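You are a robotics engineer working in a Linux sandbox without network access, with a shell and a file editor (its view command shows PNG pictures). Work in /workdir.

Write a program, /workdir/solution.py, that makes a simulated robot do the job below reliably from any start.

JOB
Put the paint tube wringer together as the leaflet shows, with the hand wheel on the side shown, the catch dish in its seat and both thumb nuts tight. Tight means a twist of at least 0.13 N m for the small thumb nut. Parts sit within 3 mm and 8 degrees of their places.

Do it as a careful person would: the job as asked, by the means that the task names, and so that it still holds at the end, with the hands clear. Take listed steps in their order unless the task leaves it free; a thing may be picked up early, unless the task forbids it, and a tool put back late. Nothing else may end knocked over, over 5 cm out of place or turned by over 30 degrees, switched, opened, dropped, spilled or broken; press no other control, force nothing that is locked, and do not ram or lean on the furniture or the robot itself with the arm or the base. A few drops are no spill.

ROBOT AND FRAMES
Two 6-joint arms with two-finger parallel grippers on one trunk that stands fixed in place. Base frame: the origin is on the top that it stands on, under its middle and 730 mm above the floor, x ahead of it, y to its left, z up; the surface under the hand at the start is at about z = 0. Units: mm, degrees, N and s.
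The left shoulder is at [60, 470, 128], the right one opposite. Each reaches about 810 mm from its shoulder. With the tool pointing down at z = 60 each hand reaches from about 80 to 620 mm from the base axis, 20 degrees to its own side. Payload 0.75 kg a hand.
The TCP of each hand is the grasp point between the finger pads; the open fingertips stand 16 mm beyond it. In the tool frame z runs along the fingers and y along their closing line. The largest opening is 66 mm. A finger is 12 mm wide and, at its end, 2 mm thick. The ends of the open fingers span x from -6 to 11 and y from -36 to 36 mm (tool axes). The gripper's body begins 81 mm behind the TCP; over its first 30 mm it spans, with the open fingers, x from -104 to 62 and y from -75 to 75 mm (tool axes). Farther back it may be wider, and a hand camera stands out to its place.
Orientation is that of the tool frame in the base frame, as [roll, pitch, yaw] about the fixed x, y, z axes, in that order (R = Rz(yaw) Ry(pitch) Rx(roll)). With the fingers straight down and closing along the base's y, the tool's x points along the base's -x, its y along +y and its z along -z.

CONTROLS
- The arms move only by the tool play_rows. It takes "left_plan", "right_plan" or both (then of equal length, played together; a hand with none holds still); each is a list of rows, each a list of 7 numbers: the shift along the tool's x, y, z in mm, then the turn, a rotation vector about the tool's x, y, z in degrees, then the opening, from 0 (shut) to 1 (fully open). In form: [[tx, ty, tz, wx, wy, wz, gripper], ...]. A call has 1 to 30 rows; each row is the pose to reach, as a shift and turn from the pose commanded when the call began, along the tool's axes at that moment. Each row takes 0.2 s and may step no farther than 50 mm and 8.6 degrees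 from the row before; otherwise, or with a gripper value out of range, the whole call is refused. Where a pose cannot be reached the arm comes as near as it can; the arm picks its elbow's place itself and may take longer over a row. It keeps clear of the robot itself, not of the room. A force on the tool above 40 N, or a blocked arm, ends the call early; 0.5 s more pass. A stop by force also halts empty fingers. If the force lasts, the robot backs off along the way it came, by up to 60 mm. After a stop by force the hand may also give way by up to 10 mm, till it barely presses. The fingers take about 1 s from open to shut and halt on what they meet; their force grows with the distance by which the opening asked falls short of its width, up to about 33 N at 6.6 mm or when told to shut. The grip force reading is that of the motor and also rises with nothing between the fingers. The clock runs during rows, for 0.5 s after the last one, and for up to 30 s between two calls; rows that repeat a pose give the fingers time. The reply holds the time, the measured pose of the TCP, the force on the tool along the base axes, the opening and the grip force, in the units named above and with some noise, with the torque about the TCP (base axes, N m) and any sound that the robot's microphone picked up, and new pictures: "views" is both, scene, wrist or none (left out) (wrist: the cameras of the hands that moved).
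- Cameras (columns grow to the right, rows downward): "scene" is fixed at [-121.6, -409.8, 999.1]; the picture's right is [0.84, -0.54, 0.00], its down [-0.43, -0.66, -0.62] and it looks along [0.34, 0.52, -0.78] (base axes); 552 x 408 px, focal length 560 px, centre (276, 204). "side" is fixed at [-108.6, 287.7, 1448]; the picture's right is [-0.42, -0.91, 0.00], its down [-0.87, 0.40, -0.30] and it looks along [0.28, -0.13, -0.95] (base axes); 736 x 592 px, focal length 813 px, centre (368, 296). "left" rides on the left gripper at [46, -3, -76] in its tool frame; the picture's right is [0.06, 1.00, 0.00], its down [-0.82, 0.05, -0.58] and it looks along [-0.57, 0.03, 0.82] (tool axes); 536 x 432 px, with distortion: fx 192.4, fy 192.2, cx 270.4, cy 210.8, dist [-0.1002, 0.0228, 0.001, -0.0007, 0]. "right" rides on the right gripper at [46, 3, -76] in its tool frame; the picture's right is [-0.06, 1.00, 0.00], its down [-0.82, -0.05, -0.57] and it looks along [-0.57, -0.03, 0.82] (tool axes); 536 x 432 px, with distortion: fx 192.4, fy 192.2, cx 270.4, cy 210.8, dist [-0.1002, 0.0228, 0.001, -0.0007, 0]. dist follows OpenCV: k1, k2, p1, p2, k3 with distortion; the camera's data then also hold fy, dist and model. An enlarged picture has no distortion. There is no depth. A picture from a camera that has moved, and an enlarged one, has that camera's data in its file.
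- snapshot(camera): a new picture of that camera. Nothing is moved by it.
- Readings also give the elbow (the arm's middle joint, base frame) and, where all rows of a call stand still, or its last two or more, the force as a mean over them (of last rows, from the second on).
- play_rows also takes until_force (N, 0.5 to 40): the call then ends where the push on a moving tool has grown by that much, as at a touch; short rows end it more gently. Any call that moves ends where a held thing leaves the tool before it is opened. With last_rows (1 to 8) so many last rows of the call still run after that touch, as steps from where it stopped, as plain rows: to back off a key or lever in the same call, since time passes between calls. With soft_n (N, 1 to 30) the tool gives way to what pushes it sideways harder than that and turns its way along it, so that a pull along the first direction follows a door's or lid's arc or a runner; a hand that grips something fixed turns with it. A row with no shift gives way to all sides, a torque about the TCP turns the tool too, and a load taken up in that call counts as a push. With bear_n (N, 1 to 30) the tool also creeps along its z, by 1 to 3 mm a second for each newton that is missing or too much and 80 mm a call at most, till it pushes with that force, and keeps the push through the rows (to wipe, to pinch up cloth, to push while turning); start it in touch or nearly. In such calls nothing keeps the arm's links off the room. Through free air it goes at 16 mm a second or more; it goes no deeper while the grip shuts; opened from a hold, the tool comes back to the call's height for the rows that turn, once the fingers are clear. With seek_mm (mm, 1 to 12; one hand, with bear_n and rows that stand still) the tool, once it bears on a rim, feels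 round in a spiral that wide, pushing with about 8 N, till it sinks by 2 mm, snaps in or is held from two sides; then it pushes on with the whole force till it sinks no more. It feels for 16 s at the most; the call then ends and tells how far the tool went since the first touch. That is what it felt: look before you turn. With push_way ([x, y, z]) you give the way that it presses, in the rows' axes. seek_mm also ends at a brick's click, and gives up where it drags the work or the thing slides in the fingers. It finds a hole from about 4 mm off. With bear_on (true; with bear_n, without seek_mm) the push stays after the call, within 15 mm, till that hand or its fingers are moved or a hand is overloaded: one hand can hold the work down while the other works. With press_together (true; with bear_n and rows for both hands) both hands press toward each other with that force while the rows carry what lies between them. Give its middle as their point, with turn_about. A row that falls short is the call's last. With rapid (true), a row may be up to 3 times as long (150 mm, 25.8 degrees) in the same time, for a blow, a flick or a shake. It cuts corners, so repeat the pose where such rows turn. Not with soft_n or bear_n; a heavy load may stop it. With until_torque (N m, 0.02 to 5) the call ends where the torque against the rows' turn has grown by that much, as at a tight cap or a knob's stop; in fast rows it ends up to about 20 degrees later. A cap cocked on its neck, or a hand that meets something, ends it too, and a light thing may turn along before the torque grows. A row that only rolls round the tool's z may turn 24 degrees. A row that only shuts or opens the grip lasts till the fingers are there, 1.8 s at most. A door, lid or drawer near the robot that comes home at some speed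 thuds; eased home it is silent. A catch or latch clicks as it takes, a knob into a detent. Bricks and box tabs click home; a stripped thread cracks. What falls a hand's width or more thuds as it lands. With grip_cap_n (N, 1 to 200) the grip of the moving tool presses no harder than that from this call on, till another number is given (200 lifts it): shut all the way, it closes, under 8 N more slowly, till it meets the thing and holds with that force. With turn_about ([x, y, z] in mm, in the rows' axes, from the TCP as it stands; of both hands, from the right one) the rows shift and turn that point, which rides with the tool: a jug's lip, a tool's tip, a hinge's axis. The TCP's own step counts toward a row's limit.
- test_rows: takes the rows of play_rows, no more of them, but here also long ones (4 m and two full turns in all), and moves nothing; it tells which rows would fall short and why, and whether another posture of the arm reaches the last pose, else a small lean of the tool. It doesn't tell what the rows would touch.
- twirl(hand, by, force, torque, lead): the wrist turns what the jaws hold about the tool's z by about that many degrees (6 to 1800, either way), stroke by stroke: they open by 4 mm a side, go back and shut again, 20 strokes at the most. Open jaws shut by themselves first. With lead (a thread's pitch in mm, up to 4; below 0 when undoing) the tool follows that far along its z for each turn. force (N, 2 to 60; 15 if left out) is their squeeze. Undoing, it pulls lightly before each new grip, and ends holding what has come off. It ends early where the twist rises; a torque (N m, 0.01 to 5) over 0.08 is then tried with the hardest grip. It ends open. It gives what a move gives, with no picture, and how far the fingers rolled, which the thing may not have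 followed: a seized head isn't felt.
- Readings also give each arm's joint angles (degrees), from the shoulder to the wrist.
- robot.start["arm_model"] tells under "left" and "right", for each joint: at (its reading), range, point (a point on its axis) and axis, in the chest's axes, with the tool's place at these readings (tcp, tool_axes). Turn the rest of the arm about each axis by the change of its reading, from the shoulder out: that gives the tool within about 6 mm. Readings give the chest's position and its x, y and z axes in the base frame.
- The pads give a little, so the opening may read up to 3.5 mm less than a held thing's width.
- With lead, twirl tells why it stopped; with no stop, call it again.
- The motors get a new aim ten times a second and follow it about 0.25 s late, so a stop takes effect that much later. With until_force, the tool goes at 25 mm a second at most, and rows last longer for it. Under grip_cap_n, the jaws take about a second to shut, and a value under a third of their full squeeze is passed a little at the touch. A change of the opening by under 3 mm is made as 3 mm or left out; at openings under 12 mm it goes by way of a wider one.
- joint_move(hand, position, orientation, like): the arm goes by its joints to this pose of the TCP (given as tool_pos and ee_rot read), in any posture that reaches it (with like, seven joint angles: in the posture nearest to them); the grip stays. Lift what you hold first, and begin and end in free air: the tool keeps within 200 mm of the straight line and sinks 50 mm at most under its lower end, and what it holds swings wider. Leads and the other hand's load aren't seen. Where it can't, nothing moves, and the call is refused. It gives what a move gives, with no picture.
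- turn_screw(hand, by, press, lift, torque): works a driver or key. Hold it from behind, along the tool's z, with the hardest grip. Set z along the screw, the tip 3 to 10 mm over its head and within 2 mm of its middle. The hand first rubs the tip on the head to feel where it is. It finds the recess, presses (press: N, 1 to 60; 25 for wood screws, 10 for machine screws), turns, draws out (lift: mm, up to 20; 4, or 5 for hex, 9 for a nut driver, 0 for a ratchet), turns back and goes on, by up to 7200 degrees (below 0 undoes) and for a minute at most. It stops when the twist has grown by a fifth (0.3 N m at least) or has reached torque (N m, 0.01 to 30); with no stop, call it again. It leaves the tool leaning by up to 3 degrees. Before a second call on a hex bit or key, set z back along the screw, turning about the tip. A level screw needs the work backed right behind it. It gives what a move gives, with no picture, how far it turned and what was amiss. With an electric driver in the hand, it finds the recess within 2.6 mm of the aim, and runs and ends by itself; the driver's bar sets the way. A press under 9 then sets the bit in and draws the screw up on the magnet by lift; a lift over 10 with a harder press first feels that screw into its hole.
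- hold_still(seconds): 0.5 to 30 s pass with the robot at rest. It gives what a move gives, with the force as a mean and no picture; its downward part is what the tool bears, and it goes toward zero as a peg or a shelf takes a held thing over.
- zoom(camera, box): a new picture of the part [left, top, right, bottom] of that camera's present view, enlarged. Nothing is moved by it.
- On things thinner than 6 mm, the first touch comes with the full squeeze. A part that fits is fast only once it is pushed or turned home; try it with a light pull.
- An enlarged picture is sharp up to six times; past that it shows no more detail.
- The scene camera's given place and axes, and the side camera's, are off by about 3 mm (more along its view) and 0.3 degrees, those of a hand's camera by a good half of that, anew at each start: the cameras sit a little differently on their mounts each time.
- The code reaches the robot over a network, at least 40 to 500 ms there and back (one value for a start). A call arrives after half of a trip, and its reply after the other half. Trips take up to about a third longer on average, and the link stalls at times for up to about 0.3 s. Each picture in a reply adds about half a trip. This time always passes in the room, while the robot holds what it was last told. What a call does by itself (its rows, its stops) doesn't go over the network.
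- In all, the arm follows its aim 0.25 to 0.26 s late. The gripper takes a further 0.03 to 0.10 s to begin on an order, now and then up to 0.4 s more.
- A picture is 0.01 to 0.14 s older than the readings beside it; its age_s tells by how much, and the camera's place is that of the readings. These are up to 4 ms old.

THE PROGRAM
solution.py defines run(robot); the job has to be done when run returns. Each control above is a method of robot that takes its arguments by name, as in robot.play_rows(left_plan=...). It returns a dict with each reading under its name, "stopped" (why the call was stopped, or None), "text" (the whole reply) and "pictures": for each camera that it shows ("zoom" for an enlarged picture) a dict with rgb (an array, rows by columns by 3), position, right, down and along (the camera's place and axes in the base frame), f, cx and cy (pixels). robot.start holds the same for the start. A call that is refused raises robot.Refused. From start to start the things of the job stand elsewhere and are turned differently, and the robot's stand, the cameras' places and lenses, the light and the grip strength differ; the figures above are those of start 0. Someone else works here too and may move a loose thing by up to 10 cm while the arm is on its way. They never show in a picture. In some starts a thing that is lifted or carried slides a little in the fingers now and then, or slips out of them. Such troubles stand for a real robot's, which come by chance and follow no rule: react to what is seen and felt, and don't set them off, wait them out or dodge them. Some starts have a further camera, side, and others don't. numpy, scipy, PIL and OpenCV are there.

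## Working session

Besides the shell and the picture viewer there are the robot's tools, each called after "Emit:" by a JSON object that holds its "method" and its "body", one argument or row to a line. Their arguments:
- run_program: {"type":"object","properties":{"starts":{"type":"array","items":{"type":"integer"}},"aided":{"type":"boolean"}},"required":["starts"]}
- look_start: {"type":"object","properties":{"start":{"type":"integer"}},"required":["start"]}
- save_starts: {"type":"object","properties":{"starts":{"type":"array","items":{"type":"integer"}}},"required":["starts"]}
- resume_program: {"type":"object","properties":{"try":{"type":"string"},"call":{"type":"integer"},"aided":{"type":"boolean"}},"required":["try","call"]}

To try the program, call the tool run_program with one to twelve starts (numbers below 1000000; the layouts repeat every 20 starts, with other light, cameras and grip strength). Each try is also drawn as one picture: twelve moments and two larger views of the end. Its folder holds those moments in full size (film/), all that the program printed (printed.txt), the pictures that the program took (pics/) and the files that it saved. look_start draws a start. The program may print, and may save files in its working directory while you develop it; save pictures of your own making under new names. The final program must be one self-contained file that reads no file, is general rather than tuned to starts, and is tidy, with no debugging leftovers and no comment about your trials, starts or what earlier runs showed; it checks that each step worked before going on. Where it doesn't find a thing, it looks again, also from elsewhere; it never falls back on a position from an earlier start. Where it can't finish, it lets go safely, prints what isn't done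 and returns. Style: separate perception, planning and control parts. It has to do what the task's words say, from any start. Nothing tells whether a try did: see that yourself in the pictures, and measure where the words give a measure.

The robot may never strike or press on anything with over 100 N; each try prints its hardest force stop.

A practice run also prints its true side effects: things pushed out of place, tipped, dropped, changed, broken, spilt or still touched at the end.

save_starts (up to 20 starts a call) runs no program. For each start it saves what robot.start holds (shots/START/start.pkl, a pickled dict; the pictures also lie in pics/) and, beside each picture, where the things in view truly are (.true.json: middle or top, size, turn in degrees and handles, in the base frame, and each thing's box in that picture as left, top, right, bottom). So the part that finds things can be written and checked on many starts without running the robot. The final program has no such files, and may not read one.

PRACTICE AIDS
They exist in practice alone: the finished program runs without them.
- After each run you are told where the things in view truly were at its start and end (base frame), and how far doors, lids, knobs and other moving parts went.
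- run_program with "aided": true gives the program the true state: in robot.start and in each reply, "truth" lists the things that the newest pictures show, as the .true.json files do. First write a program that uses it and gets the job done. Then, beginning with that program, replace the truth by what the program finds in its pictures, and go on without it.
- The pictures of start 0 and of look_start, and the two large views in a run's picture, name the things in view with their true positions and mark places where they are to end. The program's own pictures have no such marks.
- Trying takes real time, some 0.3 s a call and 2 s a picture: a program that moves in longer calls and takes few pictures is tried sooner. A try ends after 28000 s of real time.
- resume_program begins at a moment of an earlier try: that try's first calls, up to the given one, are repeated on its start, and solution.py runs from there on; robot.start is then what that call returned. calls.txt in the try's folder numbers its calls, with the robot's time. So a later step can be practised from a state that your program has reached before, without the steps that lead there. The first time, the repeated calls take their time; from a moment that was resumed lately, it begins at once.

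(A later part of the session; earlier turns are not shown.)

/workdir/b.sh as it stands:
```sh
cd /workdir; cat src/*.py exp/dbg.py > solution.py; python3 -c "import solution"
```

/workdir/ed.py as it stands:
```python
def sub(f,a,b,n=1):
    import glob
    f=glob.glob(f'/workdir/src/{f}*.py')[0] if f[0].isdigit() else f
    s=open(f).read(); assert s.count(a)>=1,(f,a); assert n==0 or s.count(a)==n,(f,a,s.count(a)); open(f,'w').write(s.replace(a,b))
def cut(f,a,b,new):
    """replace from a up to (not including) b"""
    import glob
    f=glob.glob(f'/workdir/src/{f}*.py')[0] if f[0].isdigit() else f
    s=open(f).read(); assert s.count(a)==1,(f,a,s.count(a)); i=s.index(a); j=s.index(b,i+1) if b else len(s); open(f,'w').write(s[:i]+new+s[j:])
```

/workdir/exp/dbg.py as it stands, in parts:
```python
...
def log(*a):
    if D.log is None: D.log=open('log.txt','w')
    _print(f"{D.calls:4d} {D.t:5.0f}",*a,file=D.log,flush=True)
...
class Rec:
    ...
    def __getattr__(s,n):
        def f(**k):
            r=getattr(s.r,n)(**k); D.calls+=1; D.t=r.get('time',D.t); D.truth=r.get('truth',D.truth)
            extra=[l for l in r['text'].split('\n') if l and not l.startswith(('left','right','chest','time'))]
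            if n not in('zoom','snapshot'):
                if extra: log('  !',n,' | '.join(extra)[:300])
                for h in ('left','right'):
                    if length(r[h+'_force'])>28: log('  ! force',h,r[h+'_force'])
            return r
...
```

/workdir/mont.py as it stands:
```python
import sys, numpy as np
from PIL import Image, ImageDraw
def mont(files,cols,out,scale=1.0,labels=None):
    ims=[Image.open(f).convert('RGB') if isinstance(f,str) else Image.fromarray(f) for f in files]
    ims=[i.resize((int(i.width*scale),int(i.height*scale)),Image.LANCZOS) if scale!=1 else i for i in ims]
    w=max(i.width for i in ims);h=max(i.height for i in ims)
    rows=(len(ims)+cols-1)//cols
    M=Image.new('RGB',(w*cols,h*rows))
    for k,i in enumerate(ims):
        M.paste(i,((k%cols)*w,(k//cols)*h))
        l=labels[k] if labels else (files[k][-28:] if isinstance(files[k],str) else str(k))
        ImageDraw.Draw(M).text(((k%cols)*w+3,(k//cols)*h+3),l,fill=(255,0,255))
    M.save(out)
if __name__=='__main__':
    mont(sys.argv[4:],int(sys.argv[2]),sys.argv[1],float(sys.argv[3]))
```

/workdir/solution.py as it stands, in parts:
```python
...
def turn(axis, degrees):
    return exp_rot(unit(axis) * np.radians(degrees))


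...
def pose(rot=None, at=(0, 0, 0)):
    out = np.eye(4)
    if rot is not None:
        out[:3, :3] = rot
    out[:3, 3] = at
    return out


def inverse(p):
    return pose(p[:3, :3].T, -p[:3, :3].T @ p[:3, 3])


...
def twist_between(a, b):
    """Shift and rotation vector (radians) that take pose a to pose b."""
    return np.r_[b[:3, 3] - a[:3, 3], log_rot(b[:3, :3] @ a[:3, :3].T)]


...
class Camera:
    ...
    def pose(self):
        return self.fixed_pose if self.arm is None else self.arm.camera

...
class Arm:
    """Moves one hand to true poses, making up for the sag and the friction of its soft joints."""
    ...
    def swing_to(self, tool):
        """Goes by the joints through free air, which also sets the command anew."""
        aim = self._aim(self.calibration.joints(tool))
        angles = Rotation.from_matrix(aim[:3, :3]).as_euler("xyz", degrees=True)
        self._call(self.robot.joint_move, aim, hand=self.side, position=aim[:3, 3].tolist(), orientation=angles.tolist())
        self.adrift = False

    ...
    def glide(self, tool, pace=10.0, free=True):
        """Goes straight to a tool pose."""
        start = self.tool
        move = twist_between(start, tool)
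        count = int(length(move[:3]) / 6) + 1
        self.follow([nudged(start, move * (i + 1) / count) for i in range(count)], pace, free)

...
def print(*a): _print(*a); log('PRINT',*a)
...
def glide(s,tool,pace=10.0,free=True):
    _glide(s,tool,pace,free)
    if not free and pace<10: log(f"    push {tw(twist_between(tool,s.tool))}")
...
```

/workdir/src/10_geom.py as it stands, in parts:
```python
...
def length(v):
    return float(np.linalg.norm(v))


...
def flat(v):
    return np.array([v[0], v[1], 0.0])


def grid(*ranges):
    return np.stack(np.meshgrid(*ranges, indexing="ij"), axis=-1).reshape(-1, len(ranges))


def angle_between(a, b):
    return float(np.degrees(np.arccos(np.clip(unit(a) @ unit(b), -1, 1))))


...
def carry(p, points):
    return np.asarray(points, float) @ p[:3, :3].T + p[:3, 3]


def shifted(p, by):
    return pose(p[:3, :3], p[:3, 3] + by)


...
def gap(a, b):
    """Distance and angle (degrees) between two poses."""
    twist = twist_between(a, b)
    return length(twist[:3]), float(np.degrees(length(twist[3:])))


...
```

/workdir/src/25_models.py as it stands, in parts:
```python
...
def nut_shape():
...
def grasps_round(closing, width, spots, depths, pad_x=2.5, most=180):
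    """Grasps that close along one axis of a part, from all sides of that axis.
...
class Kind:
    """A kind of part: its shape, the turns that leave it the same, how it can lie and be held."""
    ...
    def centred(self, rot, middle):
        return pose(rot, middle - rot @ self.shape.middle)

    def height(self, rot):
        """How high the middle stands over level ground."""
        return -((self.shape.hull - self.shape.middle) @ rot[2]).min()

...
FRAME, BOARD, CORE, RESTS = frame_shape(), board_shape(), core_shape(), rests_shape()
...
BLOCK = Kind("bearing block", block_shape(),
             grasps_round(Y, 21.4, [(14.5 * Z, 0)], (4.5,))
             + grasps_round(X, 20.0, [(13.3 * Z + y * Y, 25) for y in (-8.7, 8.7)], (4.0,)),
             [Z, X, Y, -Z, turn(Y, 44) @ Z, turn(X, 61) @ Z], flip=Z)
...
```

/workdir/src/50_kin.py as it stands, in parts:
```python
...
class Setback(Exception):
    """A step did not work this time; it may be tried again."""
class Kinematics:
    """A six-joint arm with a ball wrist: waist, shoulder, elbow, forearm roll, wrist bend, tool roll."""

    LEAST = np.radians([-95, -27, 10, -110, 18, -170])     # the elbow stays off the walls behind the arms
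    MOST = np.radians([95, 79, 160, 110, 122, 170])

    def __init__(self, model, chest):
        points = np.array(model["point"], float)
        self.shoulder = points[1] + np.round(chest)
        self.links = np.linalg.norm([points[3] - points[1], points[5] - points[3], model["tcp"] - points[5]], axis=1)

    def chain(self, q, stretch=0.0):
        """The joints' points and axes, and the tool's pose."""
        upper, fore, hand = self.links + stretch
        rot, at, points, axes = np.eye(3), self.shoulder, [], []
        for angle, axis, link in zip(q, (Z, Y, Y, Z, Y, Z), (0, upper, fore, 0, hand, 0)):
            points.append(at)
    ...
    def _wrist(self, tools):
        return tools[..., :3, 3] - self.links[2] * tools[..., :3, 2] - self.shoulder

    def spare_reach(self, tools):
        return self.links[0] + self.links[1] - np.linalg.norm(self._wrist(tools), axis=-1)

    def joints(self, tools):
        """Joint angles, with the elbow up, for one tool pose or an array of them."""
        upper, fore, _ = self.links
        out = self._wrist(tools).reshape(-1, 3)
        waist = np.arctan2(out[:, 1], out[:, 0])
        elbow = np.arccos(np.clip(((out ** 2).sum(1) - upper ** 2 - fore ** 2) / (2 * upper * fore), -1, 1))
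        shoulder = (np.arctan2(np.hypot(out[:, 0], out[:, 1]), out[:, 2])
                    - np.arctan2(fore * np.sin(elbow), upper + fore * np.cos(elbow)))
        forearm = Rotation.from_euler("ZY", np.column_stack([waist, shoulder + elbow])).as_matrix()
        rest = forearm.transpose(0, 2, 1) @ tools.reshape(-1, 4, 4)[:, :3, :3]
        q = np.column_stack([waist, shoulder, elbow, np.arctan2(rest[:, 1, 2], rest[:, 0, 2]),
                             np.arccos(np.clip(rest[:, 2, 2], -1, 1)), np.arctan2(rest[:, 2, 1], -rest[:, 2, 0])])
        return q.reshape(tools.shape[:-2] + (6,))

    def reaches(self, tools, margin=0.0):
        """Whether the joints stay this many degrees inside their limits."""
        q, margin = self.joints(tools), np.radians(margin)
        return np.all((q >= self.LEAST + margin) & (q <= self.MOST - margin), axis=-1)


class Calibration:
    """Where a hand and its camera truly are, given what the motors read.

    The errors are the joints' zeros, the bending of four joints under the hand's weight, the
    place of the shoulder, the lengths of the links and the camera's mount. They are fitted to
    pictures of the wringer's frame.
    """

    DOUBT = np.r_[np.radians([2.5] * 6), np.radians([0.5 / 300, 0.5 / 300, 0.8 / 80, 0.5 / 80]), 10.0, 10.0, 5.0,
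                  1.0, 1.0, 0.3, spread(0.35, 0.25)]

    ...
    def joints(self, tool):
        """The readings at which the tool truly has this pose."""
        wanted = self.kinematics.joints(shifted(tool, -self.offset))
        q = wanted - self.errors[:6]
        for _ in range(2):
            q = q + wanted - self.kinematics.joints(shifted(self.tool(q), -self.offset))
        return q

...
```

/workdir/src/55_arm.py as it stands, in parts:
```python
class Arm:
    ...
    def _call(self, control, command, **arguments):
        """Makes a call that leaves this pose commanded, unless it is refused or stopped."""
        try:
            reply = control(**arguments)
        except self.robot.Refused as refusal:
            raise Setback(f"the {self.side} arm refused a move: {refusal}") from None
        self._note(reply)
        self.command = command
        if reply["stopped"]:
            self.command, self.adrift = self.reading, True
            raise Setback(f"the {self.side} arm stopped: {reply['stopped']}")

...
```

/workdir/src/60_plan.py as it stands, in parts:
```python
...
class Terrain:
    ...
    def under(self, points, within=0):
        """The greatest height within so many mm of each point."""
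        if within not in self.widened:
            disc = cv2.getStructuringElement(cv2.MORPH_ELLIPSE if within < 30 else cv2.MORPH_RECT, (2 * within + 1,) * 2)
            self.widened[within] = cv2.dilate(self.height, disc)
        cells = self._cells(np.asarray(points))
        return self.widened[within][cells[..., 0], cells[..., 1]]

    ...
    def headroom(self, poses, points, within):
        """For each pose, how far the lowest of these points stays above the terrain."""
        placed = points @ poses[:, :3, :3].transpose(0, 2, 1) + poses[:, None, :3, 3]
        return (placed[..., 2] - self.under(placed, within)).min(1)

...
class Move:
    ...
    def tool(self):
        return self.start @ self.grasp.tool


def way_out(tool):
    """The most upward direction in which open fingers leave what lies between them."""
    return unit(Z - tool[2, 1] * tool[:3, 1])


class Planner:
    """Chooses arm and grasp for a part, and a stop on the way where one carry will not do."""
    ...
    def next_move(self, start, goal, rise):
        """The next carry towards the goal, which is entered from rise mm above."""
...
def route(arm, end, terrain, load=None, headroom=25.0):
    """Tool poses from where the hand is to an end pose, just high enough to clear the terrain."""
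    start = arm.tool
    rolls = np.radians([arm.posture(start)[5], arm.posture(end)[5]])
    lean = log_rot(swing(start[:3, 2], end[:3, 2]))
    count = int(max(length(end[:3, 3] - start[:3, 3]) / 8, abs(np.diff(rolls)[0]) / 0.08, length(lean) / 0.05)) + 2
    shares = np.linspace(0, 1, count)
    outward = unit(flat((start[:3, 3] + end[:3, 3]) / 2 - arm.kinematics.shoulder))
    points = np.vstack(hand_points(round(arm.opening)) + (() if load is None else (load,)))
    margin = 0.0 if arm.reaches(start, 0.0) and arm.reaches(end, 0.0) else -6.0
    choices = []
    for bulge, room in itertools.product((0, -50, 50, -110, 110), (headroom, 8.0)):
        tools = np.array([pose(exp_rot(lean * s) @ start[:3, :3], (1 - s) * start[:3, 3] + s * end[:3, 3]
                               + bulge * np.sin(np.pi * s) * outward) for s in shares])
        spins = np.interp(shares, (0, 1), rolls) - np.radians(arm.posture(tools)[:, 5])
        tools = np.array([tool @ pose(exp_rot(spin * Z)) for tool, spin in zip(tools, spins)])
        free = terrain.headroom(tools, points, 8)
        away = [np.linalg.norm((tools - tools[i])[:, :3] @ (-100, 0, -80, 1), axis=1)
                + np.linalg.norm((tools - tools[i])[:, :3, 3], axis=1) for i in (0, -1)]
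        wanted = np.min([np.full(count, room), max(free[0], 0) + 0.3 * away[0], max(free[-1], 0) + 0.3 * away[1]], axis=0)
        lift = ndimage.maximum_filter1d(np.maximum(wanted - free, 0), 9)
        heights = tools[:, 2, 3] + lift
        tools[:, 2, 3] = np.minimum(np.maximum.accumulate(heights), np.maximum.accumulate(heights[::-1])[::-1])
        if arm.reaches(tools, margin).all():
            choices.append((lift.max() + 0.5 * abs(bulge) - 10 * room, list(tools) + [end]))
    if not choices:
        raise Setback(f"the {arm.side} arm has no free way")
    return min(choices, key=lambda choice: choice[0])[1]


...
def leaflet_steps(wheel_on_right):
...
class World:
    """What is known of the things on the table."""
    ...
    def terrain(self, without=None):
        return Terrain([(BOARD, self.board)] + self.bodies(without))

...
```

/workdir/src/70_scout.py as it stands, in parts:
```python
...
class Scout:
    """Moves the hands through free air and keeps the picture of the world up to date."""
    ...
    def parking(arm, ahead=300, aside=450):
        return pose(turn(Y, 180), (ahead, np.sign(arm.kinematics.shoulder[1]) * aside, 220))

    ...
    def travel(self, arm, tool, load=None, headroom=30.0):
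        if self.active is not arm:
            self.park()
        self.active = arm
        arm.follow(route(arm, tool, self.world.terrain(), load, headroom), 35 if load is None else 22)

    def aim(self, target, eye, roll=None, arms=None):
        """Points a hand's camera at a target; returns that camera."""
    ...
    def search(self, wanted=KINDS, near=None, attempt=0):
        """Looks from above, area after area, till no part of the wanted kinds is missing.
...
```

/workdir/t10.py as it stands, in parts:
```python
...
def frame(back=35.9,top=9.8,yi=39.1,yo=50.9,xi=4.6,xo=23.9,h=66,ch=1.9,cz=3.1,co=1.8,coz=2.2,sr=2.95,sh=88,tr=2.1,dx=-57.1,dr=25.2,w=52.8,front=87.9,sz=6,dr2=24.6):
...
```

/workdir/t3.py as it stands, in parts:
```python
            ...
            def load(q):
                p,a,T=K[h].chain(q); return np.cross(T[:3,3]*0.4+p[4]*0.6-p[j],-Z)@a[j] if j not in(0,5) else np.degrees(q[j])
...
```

View /workdir/runs/025_start87/film.png

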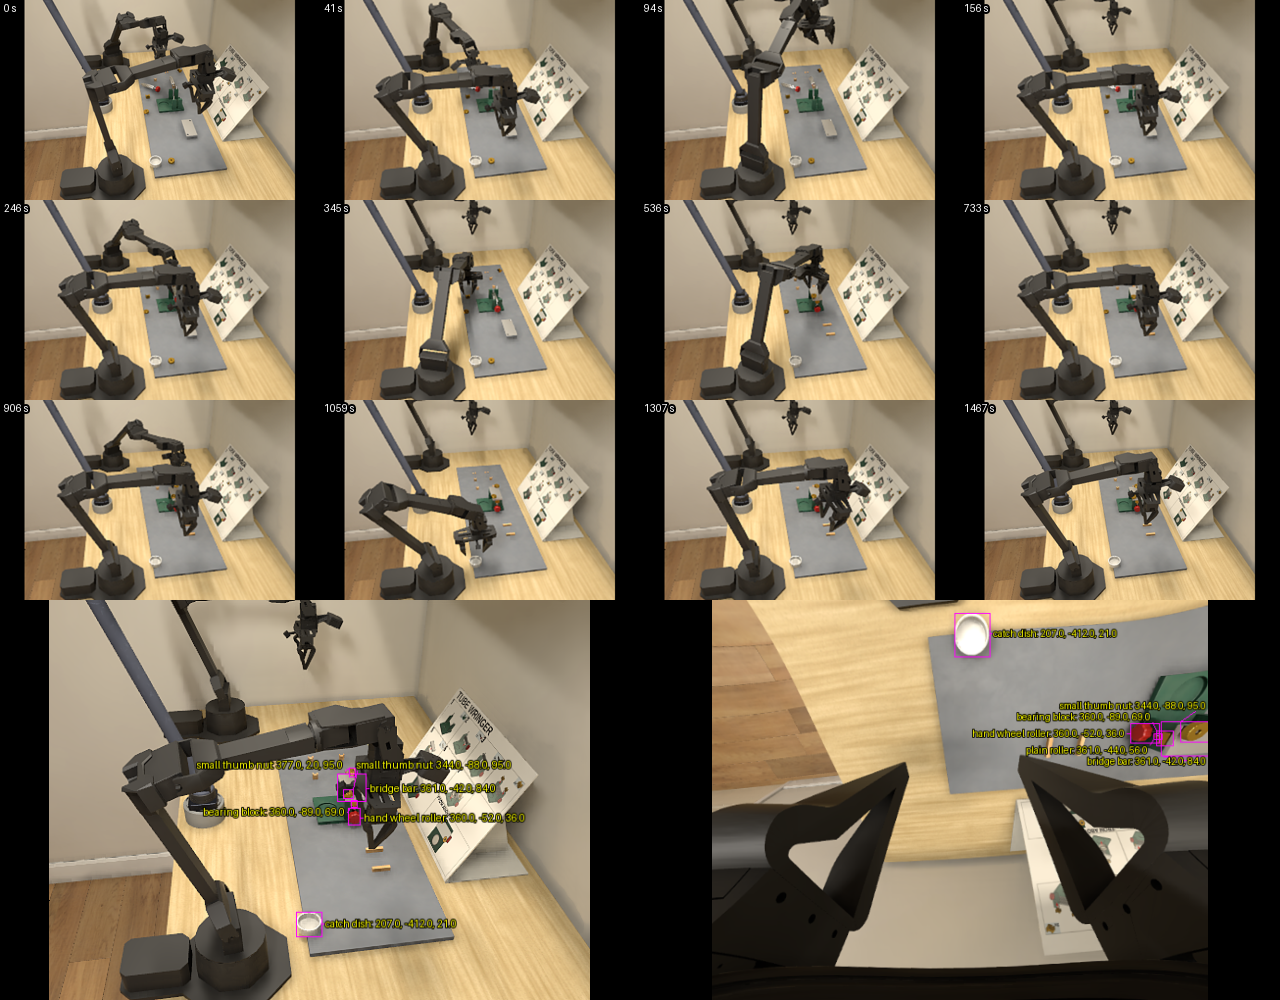

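```bash
cd /workdir && cat > exp/s1.py <<'EOF'

def run(robot):
    import pickle
    arm=Arm(robot,'right'); arm.swing_to(pose(turn(Y,180),(330,-470,150)))
    def row(t): m=twist_between(pose(),inverse(arm.command)@t); return [*map(float,m[:3]),*map(float,np.degrees(m[3:])),1.0]
    out=[]; n=0
    for z in (20,70,140):
      for tilt in (-20,0,20,40):
        for roll in (0,45,90,135,165):
            ts=[pose(turn(Y,180-tilt)@turn(Z,roll),(60+r,-470,z)) for r in range(300,70,-8)]
            try: r=robot.test_rows(right_plan=[row(t) for t in ts])
            except robot.Refused as e:
                if n<2: print('refused',e)
                n+=1; continue
            out.append((z,tilt,roll,r['text']))
            if len(out)==8: print({k:v for k,v in r.items() if k!='text'}.keys(), r['text'][:900])
    pickle.dump(out,open('log.pkl','wb'))
    arm.glide(pose(turn(Y,180)@turn(Z,90),(300,-470,70)))
    r=robot.play_rows(right_plan=[row(pose(turn(Y,180)@turn(Z,90),(x,-470,70))) for x in range(290,170,-10)])
    print(r['text'][:900], r.keys())
    r=robot.play_rows(right_plan=[[0,0,0,0,0,0,1]]*2); print(r['right_tool_pos'])
    r=robot.play_rows(right_plan=[[0,0,-20,0,0,0,1],[0,0,-40,0,0,0,1]]); print(r['right_tool_pos'])
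EOF
cat src/*.py exp/s1.py > solution.py
```

```text
(no output)
```

Emit:
{"method": "run_program", "body": {
  "starts": [95],
  "aided": true
}}

```text
start 95: the program ran to its end; ended at 17 s after 65 calls; force stops 0; side effects: none; picture: runs/026_start95/film.png
truly, at the start (base frame, mm): hand wheel roller middle [96.0, 197.0, 13.0], turned 88.0 degrees; plain roller middle [385.0, 360.0, 30.0], turned -90.0 degrees; bearing block middle [311.0, 518.0, 22.0], turned -84.0 degrees; bearing block middle [392.0, 540.0, 22.0], turned -14.0 degrees; bridge bar middle [385.0, -40.0, 26.0], turned -90.0 degrees; catch dish middle [211.0, 283.0, 21.0], turned -39.0 degrees; small thumb nut middle [365.0, -225.0, 19.0], turned 117.0 degrees; small thumb nut middle [241.0, 27.0, 19.0], turned 168.0 degrees; wringer frame middle [334.0, 155.0, 56.0], turned -90.0 degrees; tube wringer board middle [340.0, 155.0, 15.0], turned -90.0 degrees; tube wringer leaflet middle [602.0, 104.0, 133.0], turned -91.0 degrees
truly, at the end (base frame, mm): hand wheel roller middle [96.0, 197.0, 13.0], turned 88.0 degrees; plain roller middle [385.0, 360.0, 30.0], turned -90.0 degrees; bearing block middle [311.0, 518.0, 22.0], turned -84.0 degrees; bearing block middle [392.0, 540.0, 22.0], turned -14.0 degrees; bridge bar middle [385.0, -40.0, 26.0], turned -90.0 degrees; catch dish middle [211.0, 283.0, 21.0], turned -39.0 degrees; small thumb nut middle [365.0, -225.0, 19.0], turned 117.0 degrees; small thumb nut middle [241.0, 27.0, 19.0], turned 168.0 degrees; wringer frame middle [334.0, 155.0, 56.0], turned -90.0 degrees; tube wringer board middle [340.0, 155.0, 15.0], turned -90.0 degrees
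dict_keys(['stopped', 'right hand would fall short', 'truth', 'pictures']) right hand would fall short: row 18, 19, 20, 21, 22, 23, 24, 25, 26, 27, 28, 29 (row 18: the arm would meet the robot's body; short by 8.0 mm and 0.0 degrees; no clear posture reaches the last pose from here)
time: 14.8
left_tool_pos: [278.9, 312.8, 334.9]
left_ee_rot: [179.3, -0.6, 180.0]
left_force: [0.0, 0.4, 0.6]
left_wrist_torque: [-0.07, -0.01, -0.06]
left_opening: 65.9
left_grip_force: 0.1
left_joint angles: [35.8, -13.1, 0.0, 83.4, -0.2, 110.6, 35.7]
left_elbow: [51.9, 476.0, 434.1]
right_tool_pos: [219.7, -469.3, 68.7]
right_ee_rot: [-179.8, -0.2, 90.1]
right_force: [6.5, 0.3, -0.7]
right_wrist_torque: [-0.06, -0.14, 0.02]
right_opening: 65.9
right_grip_force: 0.0
right_joint angles: [0.0, -30.3, 0.0, 150.0, 0.2, 60.6, 89.8]
right_elbow: [-40.0, -470.1, 417.0]
right hand out of reach, approached as far as the arm can: row 9 (row 9: the arm would meet the robot's body; short by 10.0 mm and 0.0 degrees)
right joints allow a turn about the tool's z of: [80.0, -260.0]
chest position: [-0.0, -0.1, 127.9]
chest axes: [[1.0, 0.0, 0.0], [0.0, 1.0, 0.0], [0.0, 0.0, 1.0]] dict_keys(['stopped', 'text', 'time', 'left_tool_pos', 'left_ee_rot', 'left_force', 'left_wrist_torque', 'left_opening', 'left_grip_force', 'left_joint angles', 'left_elbow', 'right_tool_pos', 'right_ee_rot', 'right_force', 'right_wrist_torque', 'right_opening', 'right_grip_force', 'right_joint angles', 'right_elbow', 'right hand out of reach, approached as far as the arm can', "right joints allow a turn about the tool's z of", 'chest position', 'chest axes', 'truth', 'pictures'])
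[219.2, -469.3, 68.5]
[214.5, -469.3, 101.1]
```

```bash
cd /workdir && cat > t28.py <<'EOF'
from dev import *
import re
out=pickle.load(open('runs/026_start95/log.pkl','rb'))
s=pickle.load(open('shots/7/start.pkl','rb')); K=Kinematics(s['arm_model']['right'],s['chest position'])
R={}
for z,tilt,roll,t in out:
    m=re.search(r'short: row (\d+).*?row \d+: ([^;]*);',t); R.setdefault((z,tilt),[]).append((300-8*(int(m[1])-1),m[2][-10:]) if m else (0,''))
for (z,tilt),v in R.items():
    r=max(x[0] for x in v); T=pose(turn(Y,180-tilt),(60+r,-470,z))
    print(z,tilt,[x[0] for x in v],set(x[1] for x in v),np.degrees(K.joints(T))[[1,2,4]].round(),'wrist r',K._wrist(T)[0].round(),'body r',round(r-100*np.sin(np.radians(tilt))))
EOF
python3 t28.py
```

```text
20 -20 [116, 148, 148, 140, 124] {"bot's body"} [  3. 135.  61.] wrist r 216.0 body r 182
20 0 [132, 164, 164, 164, 148] {"bot's body"} [ -9. 144.  46.] wrist r 164.0 body r 164
20 20 [188, 196, 204, 212, 244] {"bot's body"} [ -4. 143.  21.] wrist r 176.0 body r 210
20 40 [204, 300, 300, 244, 268] {'is posture', "bot's body"} [  4. 146.  10.] wrist r 172.0 body r 236
70 -20 [116, 140, 140, 132, 116] {"bot's body"} [ -7. 132.  75.] wrist r 208.0 body r 174
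70 0 [116, 148, 156, 148, 124] {"bot's body"} [-20. 139.  61.] wrist r 156.0 body r 156
70 20 [124, 172, 172, 164, 164] {"bot's body"} [-34. 148.  45.] wrist r 104.0 body r 138
70 40 [164, 196, 212, 188, 268] {"bot's body"} [-16. 148.   9.] wrist r 140.0 body r 204
140 -20 [0, 0, 0, 0, 0] {''} [-49. 139. 110.] wrist r 68.0 body r 34
140 0 [0, 0, 0, 0, 0] {''} [-68. 139. 109.] wrist r -0.0 body r 0
140 20 [0, 76, 84, 0, 0] {'', "bot's body"} [-65. 141.  83.] wrist r 16.0 body r 50
140 40 [108, 108, 116, 108, 164] {"bot's body"} [-60. 148.  52.] wrist r 36.0 body r 100
```

```bash
cd /workdir && cat >> t28.py <<'EOF'
print()
P=np.vstack([grid([-35,35],[-75,75],[-81,-125]),grid([-60,64],[0],[-75,-135]),grid([-40,40],[-40,40],[-200])])
for Rr,H in ((100,215),):
  for (z,tilt),v in R.items():
    o=[]
    for roll,(m,_) in zip((0,45,90,135,165),v):
        pr=0
        for r in range(300,70,-8):
            T=pose(turn(Y,180-tilt)@turn(Z,roll),(r,0,z)); p=carry(T,P)
            if np.any((np.hypot(p[:,0],p[:,1])<Rr)&(p[:,2]<H)) or not K.reaches(shifted(T,(60,-470,0))): pr=r; break
        o.append(f"{pr}({pr-m:+d})")
    print(z,tilt,*o)
EOF
python3 t28.py | tail -12
```

```text
20 -20 132(+16) 140(-8) 132(-16) 140(+0) 124(+0)
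20 0 164(+32) 172(+8) 164(+0) 172(+8) 156(+8)
20 20 204(+16) 220(+24) 204(+0) 220(+8) 204(-40)
20 40 300(+96) 300(+0) 300(+0) 300(+56) 300(+32)
70 -20 132(+16) 140(+0) 132(-8) 140(+8) 124(+8)
70 0 164(+48) 172(+24) 164(+8) 172(+24) 156(+32)
70 20 204(+80) 204(+32) 204(+32) 204(+40) 196(+32)
70 40 300(+136) 300(+104) 300(+88) 300(+112) 300(+32)
140 -20 76(+76) 76(+76) 76(+76) 76(+76) 76(+76)
140 0 148(+148) 148(+148) 148(+148) 148(+148) 148(+148)
140 20 220(+220) 220(+144) 220(+136) 220(+220) 220(+220)
140 40 268(+160) 268(+160) 268(+152) 268(+160) 268(+104)
```

```bash
cd /workdir && python3 - <<'EOF'
from ed import sub,cut
sub('50','''    MOST = np.radians([95, 79, 160, 110, 122, 170])
''','''    MOST = np.radians([95, 79, 160, 110, 122, 170])
    HAND_CORNERS = np.vstack([grid([-35, 35], [-75, 75], [-70, -125]), grid([-60, 50], [0], [-75, -135]),
                              grid([-30, 30], [-30, 30], [-200])])
    PEDESTAL_TOP = 205.0
''')
sub('50','''model["tcp"] - points[5]], axis=1)
''','''model["tcp"] - points[5]], axis=1)
        self.girth = 106.0       # how far the hand has to stay from the axis of the arm's own pedestal
''')
cut('50','''        """Whether the joints stay this many degrees inside their limits."""''','''

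class Calibration''','''        """Whether the joints stay this many degrees inside their limits, and the hand off the pedestal."""
        q, spare = self.joints(tools), np.radians(margin)
        corners = self.HAND_CORNERS @ np.swapaxes(tools[..., :3, :3], -1, -2) + tools[..., None, :3, 3]
        apart = np.maximum(np.linalg.norm((corners - self.shoulder)[..., :2], axis=-1) - self.girth,
                           corners[..., 2] - self.PEDESTAL_TOP)
        return np.all((q >= self.LEAST + spare) & (q <= self.MOST - spare), axis=-1) & (apart.min(-1) > 2 * margin)
''')
cut('50','    def spare_reach(','    def joints(self, tools):','')
sub('55','''        if reply["stopped"]:
            self.command, self.adrift = self.reading, True
            raise Setback(f"the {self.side} arm stopped: {reply['stopped']}")''',
'''        cramped = "would meet the robot" in reply["text"]
        self.kinematics.girth += 6 * cramped
        if reply["stopped"] or cramped or gap(self.reading, command)[0] > 45:
            self.command, self.adrift = self.reading, True
            raise Setback(f"the {self.side} arm {reply['stopped'] or 'fell short'}")''')
sub('60','''        if arm.reaches(tools, margin).all():
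''','''        within = arm.reaches(tools, margin)
        if within[min(within.argmax(), 8):].all():
''')
sub('exp/dbg.py',"if l and not l.startswith(('left','right','chest','time'))]","if l and ('out of reach' in l or not l.startswith(('left','right','chest','time')))]")
EOF
grep -n spare_reach src/*.py; sh b.sh
cat > t29.py <<'EOF'
# planner + route feasibility over random part poses
from dev import *
s=pickle.load(open('shots/7/start.pkl','rb'))
class R: start=s
rng=np.random.default_rng(int(sys.argv[1])); sc=Scout(R); fails=0
for a in sc.arms: a.q=a.kinematics.joints(sc.parking(a))
def follow(s,tools,*a,**k): s.q=s.kinematics.joints(tools[-1])
Arm.follow=follow
for i in range(int(sys.argv[2])):
    y=rng.choice([-45,5,55,105,155]); w=sc.world=World(pose(None,(360,y,12))); w.leaflets=[pose(None,(500,y+rng.uniform(-70,70),0))]
    steps=leaflet_steps(True); k=rng.choice([0,1,2,3,4,5,6,7,7,0]); st=steps[k]; part=w.parts[k]
    for j in range(k): w.parts[j].place=steps[j].place
    T=w.terrain()
    while 1:
        p=np.array([rng.uniform(110,480),rng.uniform(-470,520),0]) if i%2 else sc.arms[i//2%2].kinematics.shoulder*[1,1,0]+turn(Z,rng.uniform(-70,70))@X*rng.uniform(145,200)
        rot=turn(Z,rng.uniform(0,360))@st.kind.rests[rng.integers(min(len(st.kind.rests),3)) if st.kind is BLOCK else 0]; z=T.under(p); p[2]=z+st.kind.height(rot); where=st.kind.centred(rot,p)
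        if z<13 and T.headroom(where[None],st.kind.shape.filling,14)[0]>-1 and abs(p[1])<560: break
    part.pose=where; stage='sweep'
    try:
        sc.aim(flat(p)+12*Z,flat(p)+412*Z); stage='inspect'; sc.aim(p,p+(170+2*st.kind.shape.radius)*Z+turn(Z,rng.uniform(0,360))@(50*X))
        for n in range(5):
            stage=f'plan{n}'; m=Planner(sc.arms,w.terrain(part),st.kind).next_move(part.pose,w.frame@shifted(st.place,st.proud*Z),st.entry-st.proud+22)
            stage=f'go{n}'; sc.travel(m.arm,shifted(m.tool,35*way_out(m.tool))); part.pose=None; follow(m.arm,[shifted(m.tool,22*Z)])
            stage=f'carry{n}'; sc.travel(m.arm,shifted(m.end,(st.entry+22 if m.final else 20)*Z)@m.grasp.tool,carry(inverse(m.grasp.tool),st.kind.shape.filling),15); part.pose=m.end
            if m.final: break
        else: raise Setback('endless')
        stage='check'; mid=carry(w.frame,FRAME.middle); sc.aim(mid,mid+(-100,0,300))
    except Setback as e: print(st.kind.name,y,p.round(),rot[2].round(1),'r',round(min(length(flat(p-a.kinematics.shoulder)) for a in sc.arms)),stage,e)
EOF
(timeout 500 python3 t29.py 1 120 > /tmp/a.txt & timeout 500 python3 t29.py 2 120 > /tmp/b.txt; wait); cat /tmp/a.txt /tmp/b.txt | cut -c1-130
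```

```text
bridge bar -45 [ 131. -312.    4.] [0. 0. 1.] r 173 plan0 no grasp reaches the bridge bar
bridge bar 55 [ 238. -457.    4.] [0. 0. 1.] r 179 plan0 no grasp reaches the bridge bar
plain roller 155 [216. 429.  22.] [0. 0. 1.] r 161 plan0 no grasp reaches the plain roller
plain roller 55 [135. 322.  10.] [0. 0. 1.] r 166 plan0 no grasp reaches the plain roller
hand wheel roller 155 [ 208. -518.   13.] [ 0.  -0.1  1. ] r 156 carry0 the right arm has no free way
bearing block 5 [116. 331.  11.] [0. 1. 0.] r 150 plan0 no grasp reaches the bearing block
bearing block 105 [ 215. -487.   10.] [1. 0. 0.] r 156 plan0 no grasp reaches the bearing block
bearing block -45 [454.  46.  22.] [1. 0. 0.] r 579 plan1 no grasp reaches the bearing block
bearing block 55 [ 216. -503.   10.] [1. 0. 0.] r 160 plan0 no grasp reaches the bearing block
```

```bash
cd /workdir && cat > t30.py <<'EOF'
from dev import *
s=pickle.load(open('shots/7/start.pkl','rb'))
class R: start=s
sc=Scout(R)
for y,p,up in ((-45,(454,46,0),1),(105,(215,-487,0),1),(5,(116,331,0),2),(55,(300,200,0),2),(55,(300,-100,0),3),(55,(300,-100,0),4),(55,(300,-100,0),5)):
  for yaw in (0,45,100,200,290):
    w=World(pose(None,(360,y,12))); w.leaflets=[pose(None,(500,y,0))]; steps=leaflet_steps(True); st=steps[2]; part=w.parts[2]
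    for j in range(2): w.parts[j].place=steps[j].place
    rot=turn(Z,yaw)@BLOCK.rests[up]; part.pose=BLOCK.centred(rot,np.array(p)+Z*(w.terrain().under(np.array(p))+BLOCK.height(rot))); o=[]
    try:
        for n in range(5):
            m=Planner(sc.arms,w.terrain(part),st.kind).next_move(part.pose,w.frame@st.place,st.entry+22); part.pose=m.end
            o.append(f"{m.arm.side[0]}{m.cost:.0f}"+("!" if m.final else f"{m.end[2,:3].round(1)}"))
            if m.final: break
    except Setback as e: o.append('FAIL')
    print(y,p,up,yaw,*o)
EOF
python3 t30.py
```

```text
-45 (454, 46, 0) 1 0 l107[-0.7 -0.   0.7] r26!
-45 (454, 46, 0) 1 45 l172[-0.7 -0.   0.7] r26!
-45 (454, 46, 0) 1 100 l1030[-1. -0.  0.] r1026[-1. -0.  0.] r136[-0.7 -0.   0.7] r26!
-45 (454, 46, 0) 1 200 FAIL
-45 (454, 46, 0) 1 290 l131[0.7 0.  0.7] r26!
105 (215, -487, 0) 1 0 r1006[-1. -0.  0.] r117[0.7 0.  0.7] l28!
105 (215, -487, 0) 1 45 r1037[1. 0. 0.] r117[-0.7 -0.   0.7] l28!
105 (215, -487, 0) 1 100 FAIL
105 (215, -487, 0) 1 200 r125[0. 0. 1.] l2!
105 (215, -487, 0) 1 290 FAIL
5 (116, 331, 0) 2 0 l182[0. 0. 1.] l34!
5 (116, 331, 0) 2 45 l182[0. 0. 1.] l34!
5 (116, 331, 0) 2 100 FAIL
5 (116, 331, 0) 2 200 l921[-0.   0.9  0.5] l146[0. 0. 1.] r28!
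5 (116, 331, 0) 2 290 FAIL
55 (300, 200, 0) 2 0 l894[-0.   0.9  0.5] l148[0. 0. 1.] l8!
55 (300, 200, 0) 2 45 l896[-0.   0.9  0.5] l134[0. 0. 1.] l8!
55 (300, 200, 0) 2 100 FAIL
55 (300, 200, 0) 2 200 l167[0. 0. 1.] l9!
55 (300, 200, 0) 2 290 FAIL
55 (300, -100, 0) 3 0 r1476[ 0. -0. -1.] r1476[ 0. -0. -1.] r1476[ 0. -0. -1.] r1476[ 0. -0. -1.] r1476[ 0. -0. -1.]
55 (300, -100, 0) 3 45 r1478[ 0. -0. -1.] r1476[ 0. -0. -1.] r1476[ 0. -0. -1.] r1476[ 0. -0. -1.] r1476[ 0. -0. -1.]
55 (300, -100, 0) 3 100 r1477[ 0. -0. -1.] r1476[ 0. -0. -1.] r1476[ 0. -0. -1.] r1476[ 0. -0. -1.] r1476[ 0. -0. -1.]
55 (300, -100, 0) 3 200 r1477[ 0. -0. -1.] r1476[ 0. -0. -1.] r1476[ 0. -0. -1.] r1476[ 0. -0. -1.] r1476[ 0. -0. -1.]
55 (300, -100, 0) 3 290 r1476[ 0. -0. -1.] r1476[ 0. -0. -1.] r1476[ 0. -0. -1.] r1476[ 0. -0. -1.] r1476[ 0. -0. -1.]
55 (300, -100, 0) 4 0 r28!
55 (300, -100, 0) 4 45 r30!
55 (300, -100, 0) 4 100 r28!
55 (300, -100, 0) 4 200 r41!
55 (300, -100, 0) 4 290 l26!
55 (300, -100, 0) 5 0 l133[0. 0. 1.] r17!
55 (300, -100, 0) 5 45 l133[0. 0. 1.] r17!
55 (300, -100, 0) 5 100 r133[0. 0. 1.] r17!
55 (300, -100, 0) 5 200 r133[0. 0. 1.] r17!
55 (300, -100, 0) 5 290 r137[0. 0. 1.] r16!
```

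```bash
cd /workdir && python3 - <<'EOF'
from ed import sub,cut
sub('25',"grasps_round(Y, 21.4, [(14.5 * Z, 0)], (4.5,))","grasps_round(Y, 21.4, [(14.5 * Z, 0), (9 * Z, 40)], (4.5,))")
sub('25',"grasps_round(X, 20.0, spots, (7.0, 5.0), most=38)","grasps_round(X, 20.0, spots, (7.0, 5.0, 3.0), most=38)")
sub('60',"""                some = some[arm.reaches(tools[some]) & arm.reaches(pose(None, rise * Z) @ tools[some])]
            if not len(some):
                continue
""","""                some = some[arm.reaches(tools[some], 0) & arm.reaches(lifted[some], 0)]
            if not len(some):
                continue
            barely = ~arm.reaches(tools[some]) | ~arm.reaches(lifted[some])
""")
sub('60',"""        widths = np.tile(self.widths, len(twins))
""","""        lifted, widths = pose(None, rise * Z) @ tools, np.tile(self.widths, len(twins))
""")
sub('60',"strain + 15 * tight + 8 * rank)","strain + 15 * tight + 8 * rank)")
sub('60',"(0.3 * tilt[some] + 0.01 * tilt[some] ** 2 + 2.0 * np.maximum(42 - angles[:, 2], 0)\n","(0.3 * tilt[some] + 0.01 * tilt[some] ** 2 + 2.0 * np.maximum(42 - angles[:, 2], 0) + 150 * barely\n")
EOF
cat > t30.py <<'EOF'
from dev import *
s=pickle.load(open('shots/7/start.pkl','rb'))
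class R: start=s
sc=Scout(R)
for k,y,p,up in ((2,55,(300,-100,0),3),(2,55,(430,380,0),3),(5,55,(300,-100,0),1),(5,55,(300,-100,0),2),(5,55,(150,-100,0),1),(7,-45,(205,-411,0),0),(1,155,(216,429,0),0),(0,55,(130,328,0),0)):
  for yaw in (0,60,120):
    w=World(pose(None,(360,y,12))); w.leaflets=[pose(None,(500,y,0))]; steps=leaflet_steps(True); st=steps[k]; part=w.parts[k]; K=st.kind; t=time.time()
    for j in range(k): w.parts[j].place=steps[j].place
    rot=turn(Z,yaw)@K.rests[up]; part.pose=K.centred(rot,np.array(p)+Z*(w.terrain().under(np.array(p))+K.height(rot))); o=[]
    try:
        for n in range(5):
            m=Planner(sc.arms,w.terrain(part),st.kind).next_move(part.pose,w.frame@shifted(st.place,st.proud*Z),st.entry+22); part.pose=m.end
            o.append(f"{m.arm.side[0]}{m.cost:.0f}t{angle_between(m.tool[:3,2],-Z):.0f}"+("!" if m.final else f"{m.end[2,:3].round(1)}"))
            if m.final: break
    except Setback as e: o.append('FAIL')
    print(K.name,p,up,yaw,*o,f"{time.time()-t:.0f}s")
EOF
python3 t30.py
```

```text
bearing block (300, -100, 0) 3 0 r1476t0[ 0. -0. -1.] r1476t0[ 0. -0. -1.] r1476t0[ 0. -0. -1.] r1476t0[ 0. -0. -1.] r1476t0[ 0. -0. -1.] 12s
bearing block (300, -100, 0) 3 60 r1478t0[ 0. -0. -1.] r1476t0[ 0. -0. -1.] r1476t0[ 0. -0. -1.] r1476t0[ 0. -0. -1.] r1476t0[ 0. -0. -1.] 11s
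bearing block (300, -100, 0) 3 120 r1476t0[ 0. -0. -1.] r1476t0[ 0. -0. -1.] r1476t0[ 0. -0. -1.] r1476t0[ 0. -0. -1.] r1476t0[ 0. -0. -1.] 11s
bearing block (430, 380, 0) 3 0 l1477t0[ 0. -0. -1.] l1475t0[ 0. -0. -1.] l1475t0[ 0. -0. -1.] l1475t0[ 0. -0. -1.] l1475t0[ 0. -0. -1.] 10s
bearing block (430, 380, 0) 3 60 l1476t0[ 0. -0. -1.] l1475t0[ 0. -0. -1.] l1475t0[ 0. -0. -1.] l1475t0[ 0. -0. -1.] l1475t0[ 0. -0. -1.] 10s
bearing block (430, 380, 0) 3 120 l1476t0[ 0. -0. -1.] l1475t0[ 0. -0. -1.] l1475t0[ 0. -0. -1.] l1475t0[ 0. -0. -1.] l1475t0[ 0. -0. -1.] 10s
thumb nut (300, -100, 0) 1 0 r1456t0[-0. -0. -1.] r1456t0[-0. -0. -1.] r1456t0[-0. -0. -1.] r1456t0[-0. -0. -1.] r1456t0[-0. -0. -1.] 17s
thumb nut (300, -100, 0) 1 60 r1456t0[ 0.  0. -1.] r1456t0[-0. -0. -1.] r1456t0[-0. -0. -1.] r1456t0[-0. -0. -1.] r1456t0[-0. -0. -1.] 18s
thumb nut (300, -100, 0) 1 120 r1456t0[ 0.  0. -1.] r1456t0[-0. -0. -1.] r1456t0[-0. -0. -1.] r1456t0[-0. -0. -1.] r1456t0[-0. -0. -1.] 17s
thumb nut (300, -100, 0) 2 0 r71t45! 0s
thumb nut (300, -100, 0) 2 60 r131t0[-0.  1.  0.] r80t46! 3s
thumb nut (300, -100, 0) 2 120 r73t38! 0s
thumb nut (150, -100, 0) 1 0 r1456t0[-0. -0. -1.] r1456t0[-0. -0. -1.] r1456t0[-0. -0. -1.] r1456t0[-0. -0. -1.] r1456t0[-0. -0. -1.] 17s
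thumb nut (150, -100, 0) 1 60 r1456t0[ 0.  0. -1.] r1456t0[-0. -0. -1.] r1456t0[-0. -0. -1.] r1456t0[-0. -0. -1.] r1456t0[-0. -0. -1.] 17s
thumb nut (150, -100, 0) 1 120 r1456t0[-0. -0. -1.] r1456t0[-0. -0. -1.] r1456t0[-0. -0. -1.] r1456t0[-0. -0. -1.] r1456t0[-0. -0. -1.] 18s
catch dish (205, -411, 0) 0 0 r16t15! 0s
catch dish (205, -411, 0) 0 60 r16t15! 0s
catch dish (205, -411, 0) 0 120 r16t15! 0s
plain roller (216, 429, 0) 0 0 l34t20! 1s
plain roller (216, 429, 0) 0 60 l2t0! 1s
plain roller (216, 429, 0) 0 120 l31t18! 1s
hand wheel roller (130, 328, 0) 0 0 l46t12! 1s
hand wheel roller (130, 328, 0) 0 60 l63t23! 1s
hand wheel roller (130, 328, 0) 0 120 l26t20! 0s
```

```bash
cd /workdir && python3 - <<'EOF'
from ed import sub,cut
sub('25',"grasps_round(Y, 21.4, [(14.5 * Z, 0), (9 * Z, 40)], (4.5,))","grasps_round(Y, 21.4, [(14.5 * Z, 0)], (4.5,)) + grasps_round(Y, 21.4, [(9.5 * Z, 40)], (3.5,))")
sub('25','''NUT = Kind("thumb nut", nut_shape(), grasps_round(X, 25.8, [(9 * Z, 0)], (6.0, 3.5), pad_x=0.5), [Z, -Z, X], axis=Z)''',
'''NUT = Kind("thumb nut", nut_shape(),
           grasps_round(X, 25.8, [(9 * Z, 0)], (6.0, 3.5), pad_x=0.5) + grasps_round(X, 25.8, [(7.5 * Z, 60)], (3.0,), pad_x=6.5),
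           [Z, X, -Z], axis=Z)''')
EOF
sed -i 's/,(7,-45.*)):/):/; s/(0,60,120)/(0,100)/' t30.py; python3 t30.py; for f in runs/0{19,21,24,25}*/log.txt; do grep -B2 "! .*left the tool" $f | grep -v "^--" | cut -c1-90; done
```

```text
bearing block (300, -100, 0) 3 0 r1113t45[-1. -0.  0.] r148t38[0. 0. 1.] r17t15! 4s
bearing block (300, -100, 0) 3 100 r1113t45[-1. -0.  0.] r148t38[0. 0. 1.] r17t15! 4s
bearing block (430, 380, 0) 3 0 l1111t45[-1. -0.  0.] l119t0[-0.7 -0.   0.7] l28t21! 4s
bearing block (430, 380, 0) 3 100 l1112t45[-1. -0.  0.] l119t0[-0.7 -0.   0.7] l28t21! 4s
thumb nut (300, -100, 0) 1 0 r71t45! 1s
thumb nut (300, -100, 0) 1 100 r73t45! 1s
thumb nut (300, -100, 0) 2 0 l435t52[-0.  1.  0.] r85t39! 3s
thumb nut (300, -100, 0) 2 100 l435t53[-0.  1.  0.] r85t39! 3s
thumb nut (150, -100, 0) 1 0 r133t0[-0.  1.  0.] r80t46! 3s
thumb nut (150, -100, 0) 1 100 r82t45! 1s
 135   333     settle [-0.3 -0.5  0.1] [ 0.2 -0.   0.2] elbow 114 (0s/0.0)
 136   335     shut 20.2 (2s/1.1)
 137   338   ! play_rows stopped in row 10 (left hand): the held thing left the tool; the 
 200   470      . 76 sight_held block [-0.7  0.   1.1] [ 0.5 -1.2  0.1] 0.93 w0.87 n90 m39
 200   470      . 76 sight_held block [-0.7  0.   1.1] [ 0.5 -1.2  0.1] 0.93 w0.86 n90 m39
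 201   474   ! play_rows stopped in row 7 (right hand): the held thing left the tool; the 
 428   822     settle [-0.3 -0.1 -0.7] [-0.   0.   0.2] elbow 55 (2s/0.9)
 429   823     shut 24.2 (2s/1.3)
 430   826   ! play_rows stopped in row 9 (left hand): the held thing left the tool; the c
  73   195     settle [-0.4 -0.1 -0.4] [-0.1  0.1 -0.3] elbow 117 (3s/1.8)
  74   196     shut 19.1 (1s/1.4)
  75   199   ! play_rows stopped in row 9 (left hand): the held thing left the tool; the c
 209   435     settle [-0.7  0.4 -0.8] [0.1 0.1 0.1] elbow 87 (4s/1.8)
 210   437     shut 20.3 (2s/1.1)
 211   439   ! play_rows stopped in row 7 (left hand): the held thing left the tool; the c
 270   559     settle [-0.5  0.2 -1.1] [ 0.1  0.2 -0. ] elbow 52 (2s/0.9)
 271   560     shut 19.1 (1s/1.0)
 272   563   ! play_rows stopped in row 6 (left hand): the held thing left the tool; the c
 418   804     settle [ 1.4 -0.8  1.5] [-0.2 -0.1 -0.1] elbow 61 (8s/5.1)
 419   806     shut 24.8 (2s/1.3)
 420   808   ! play_rows stopped in row 9 (left hand): the held thing left the tool; the c
```

```bash
cd /workdir && sh b.sh
```

```text
(no output)
```

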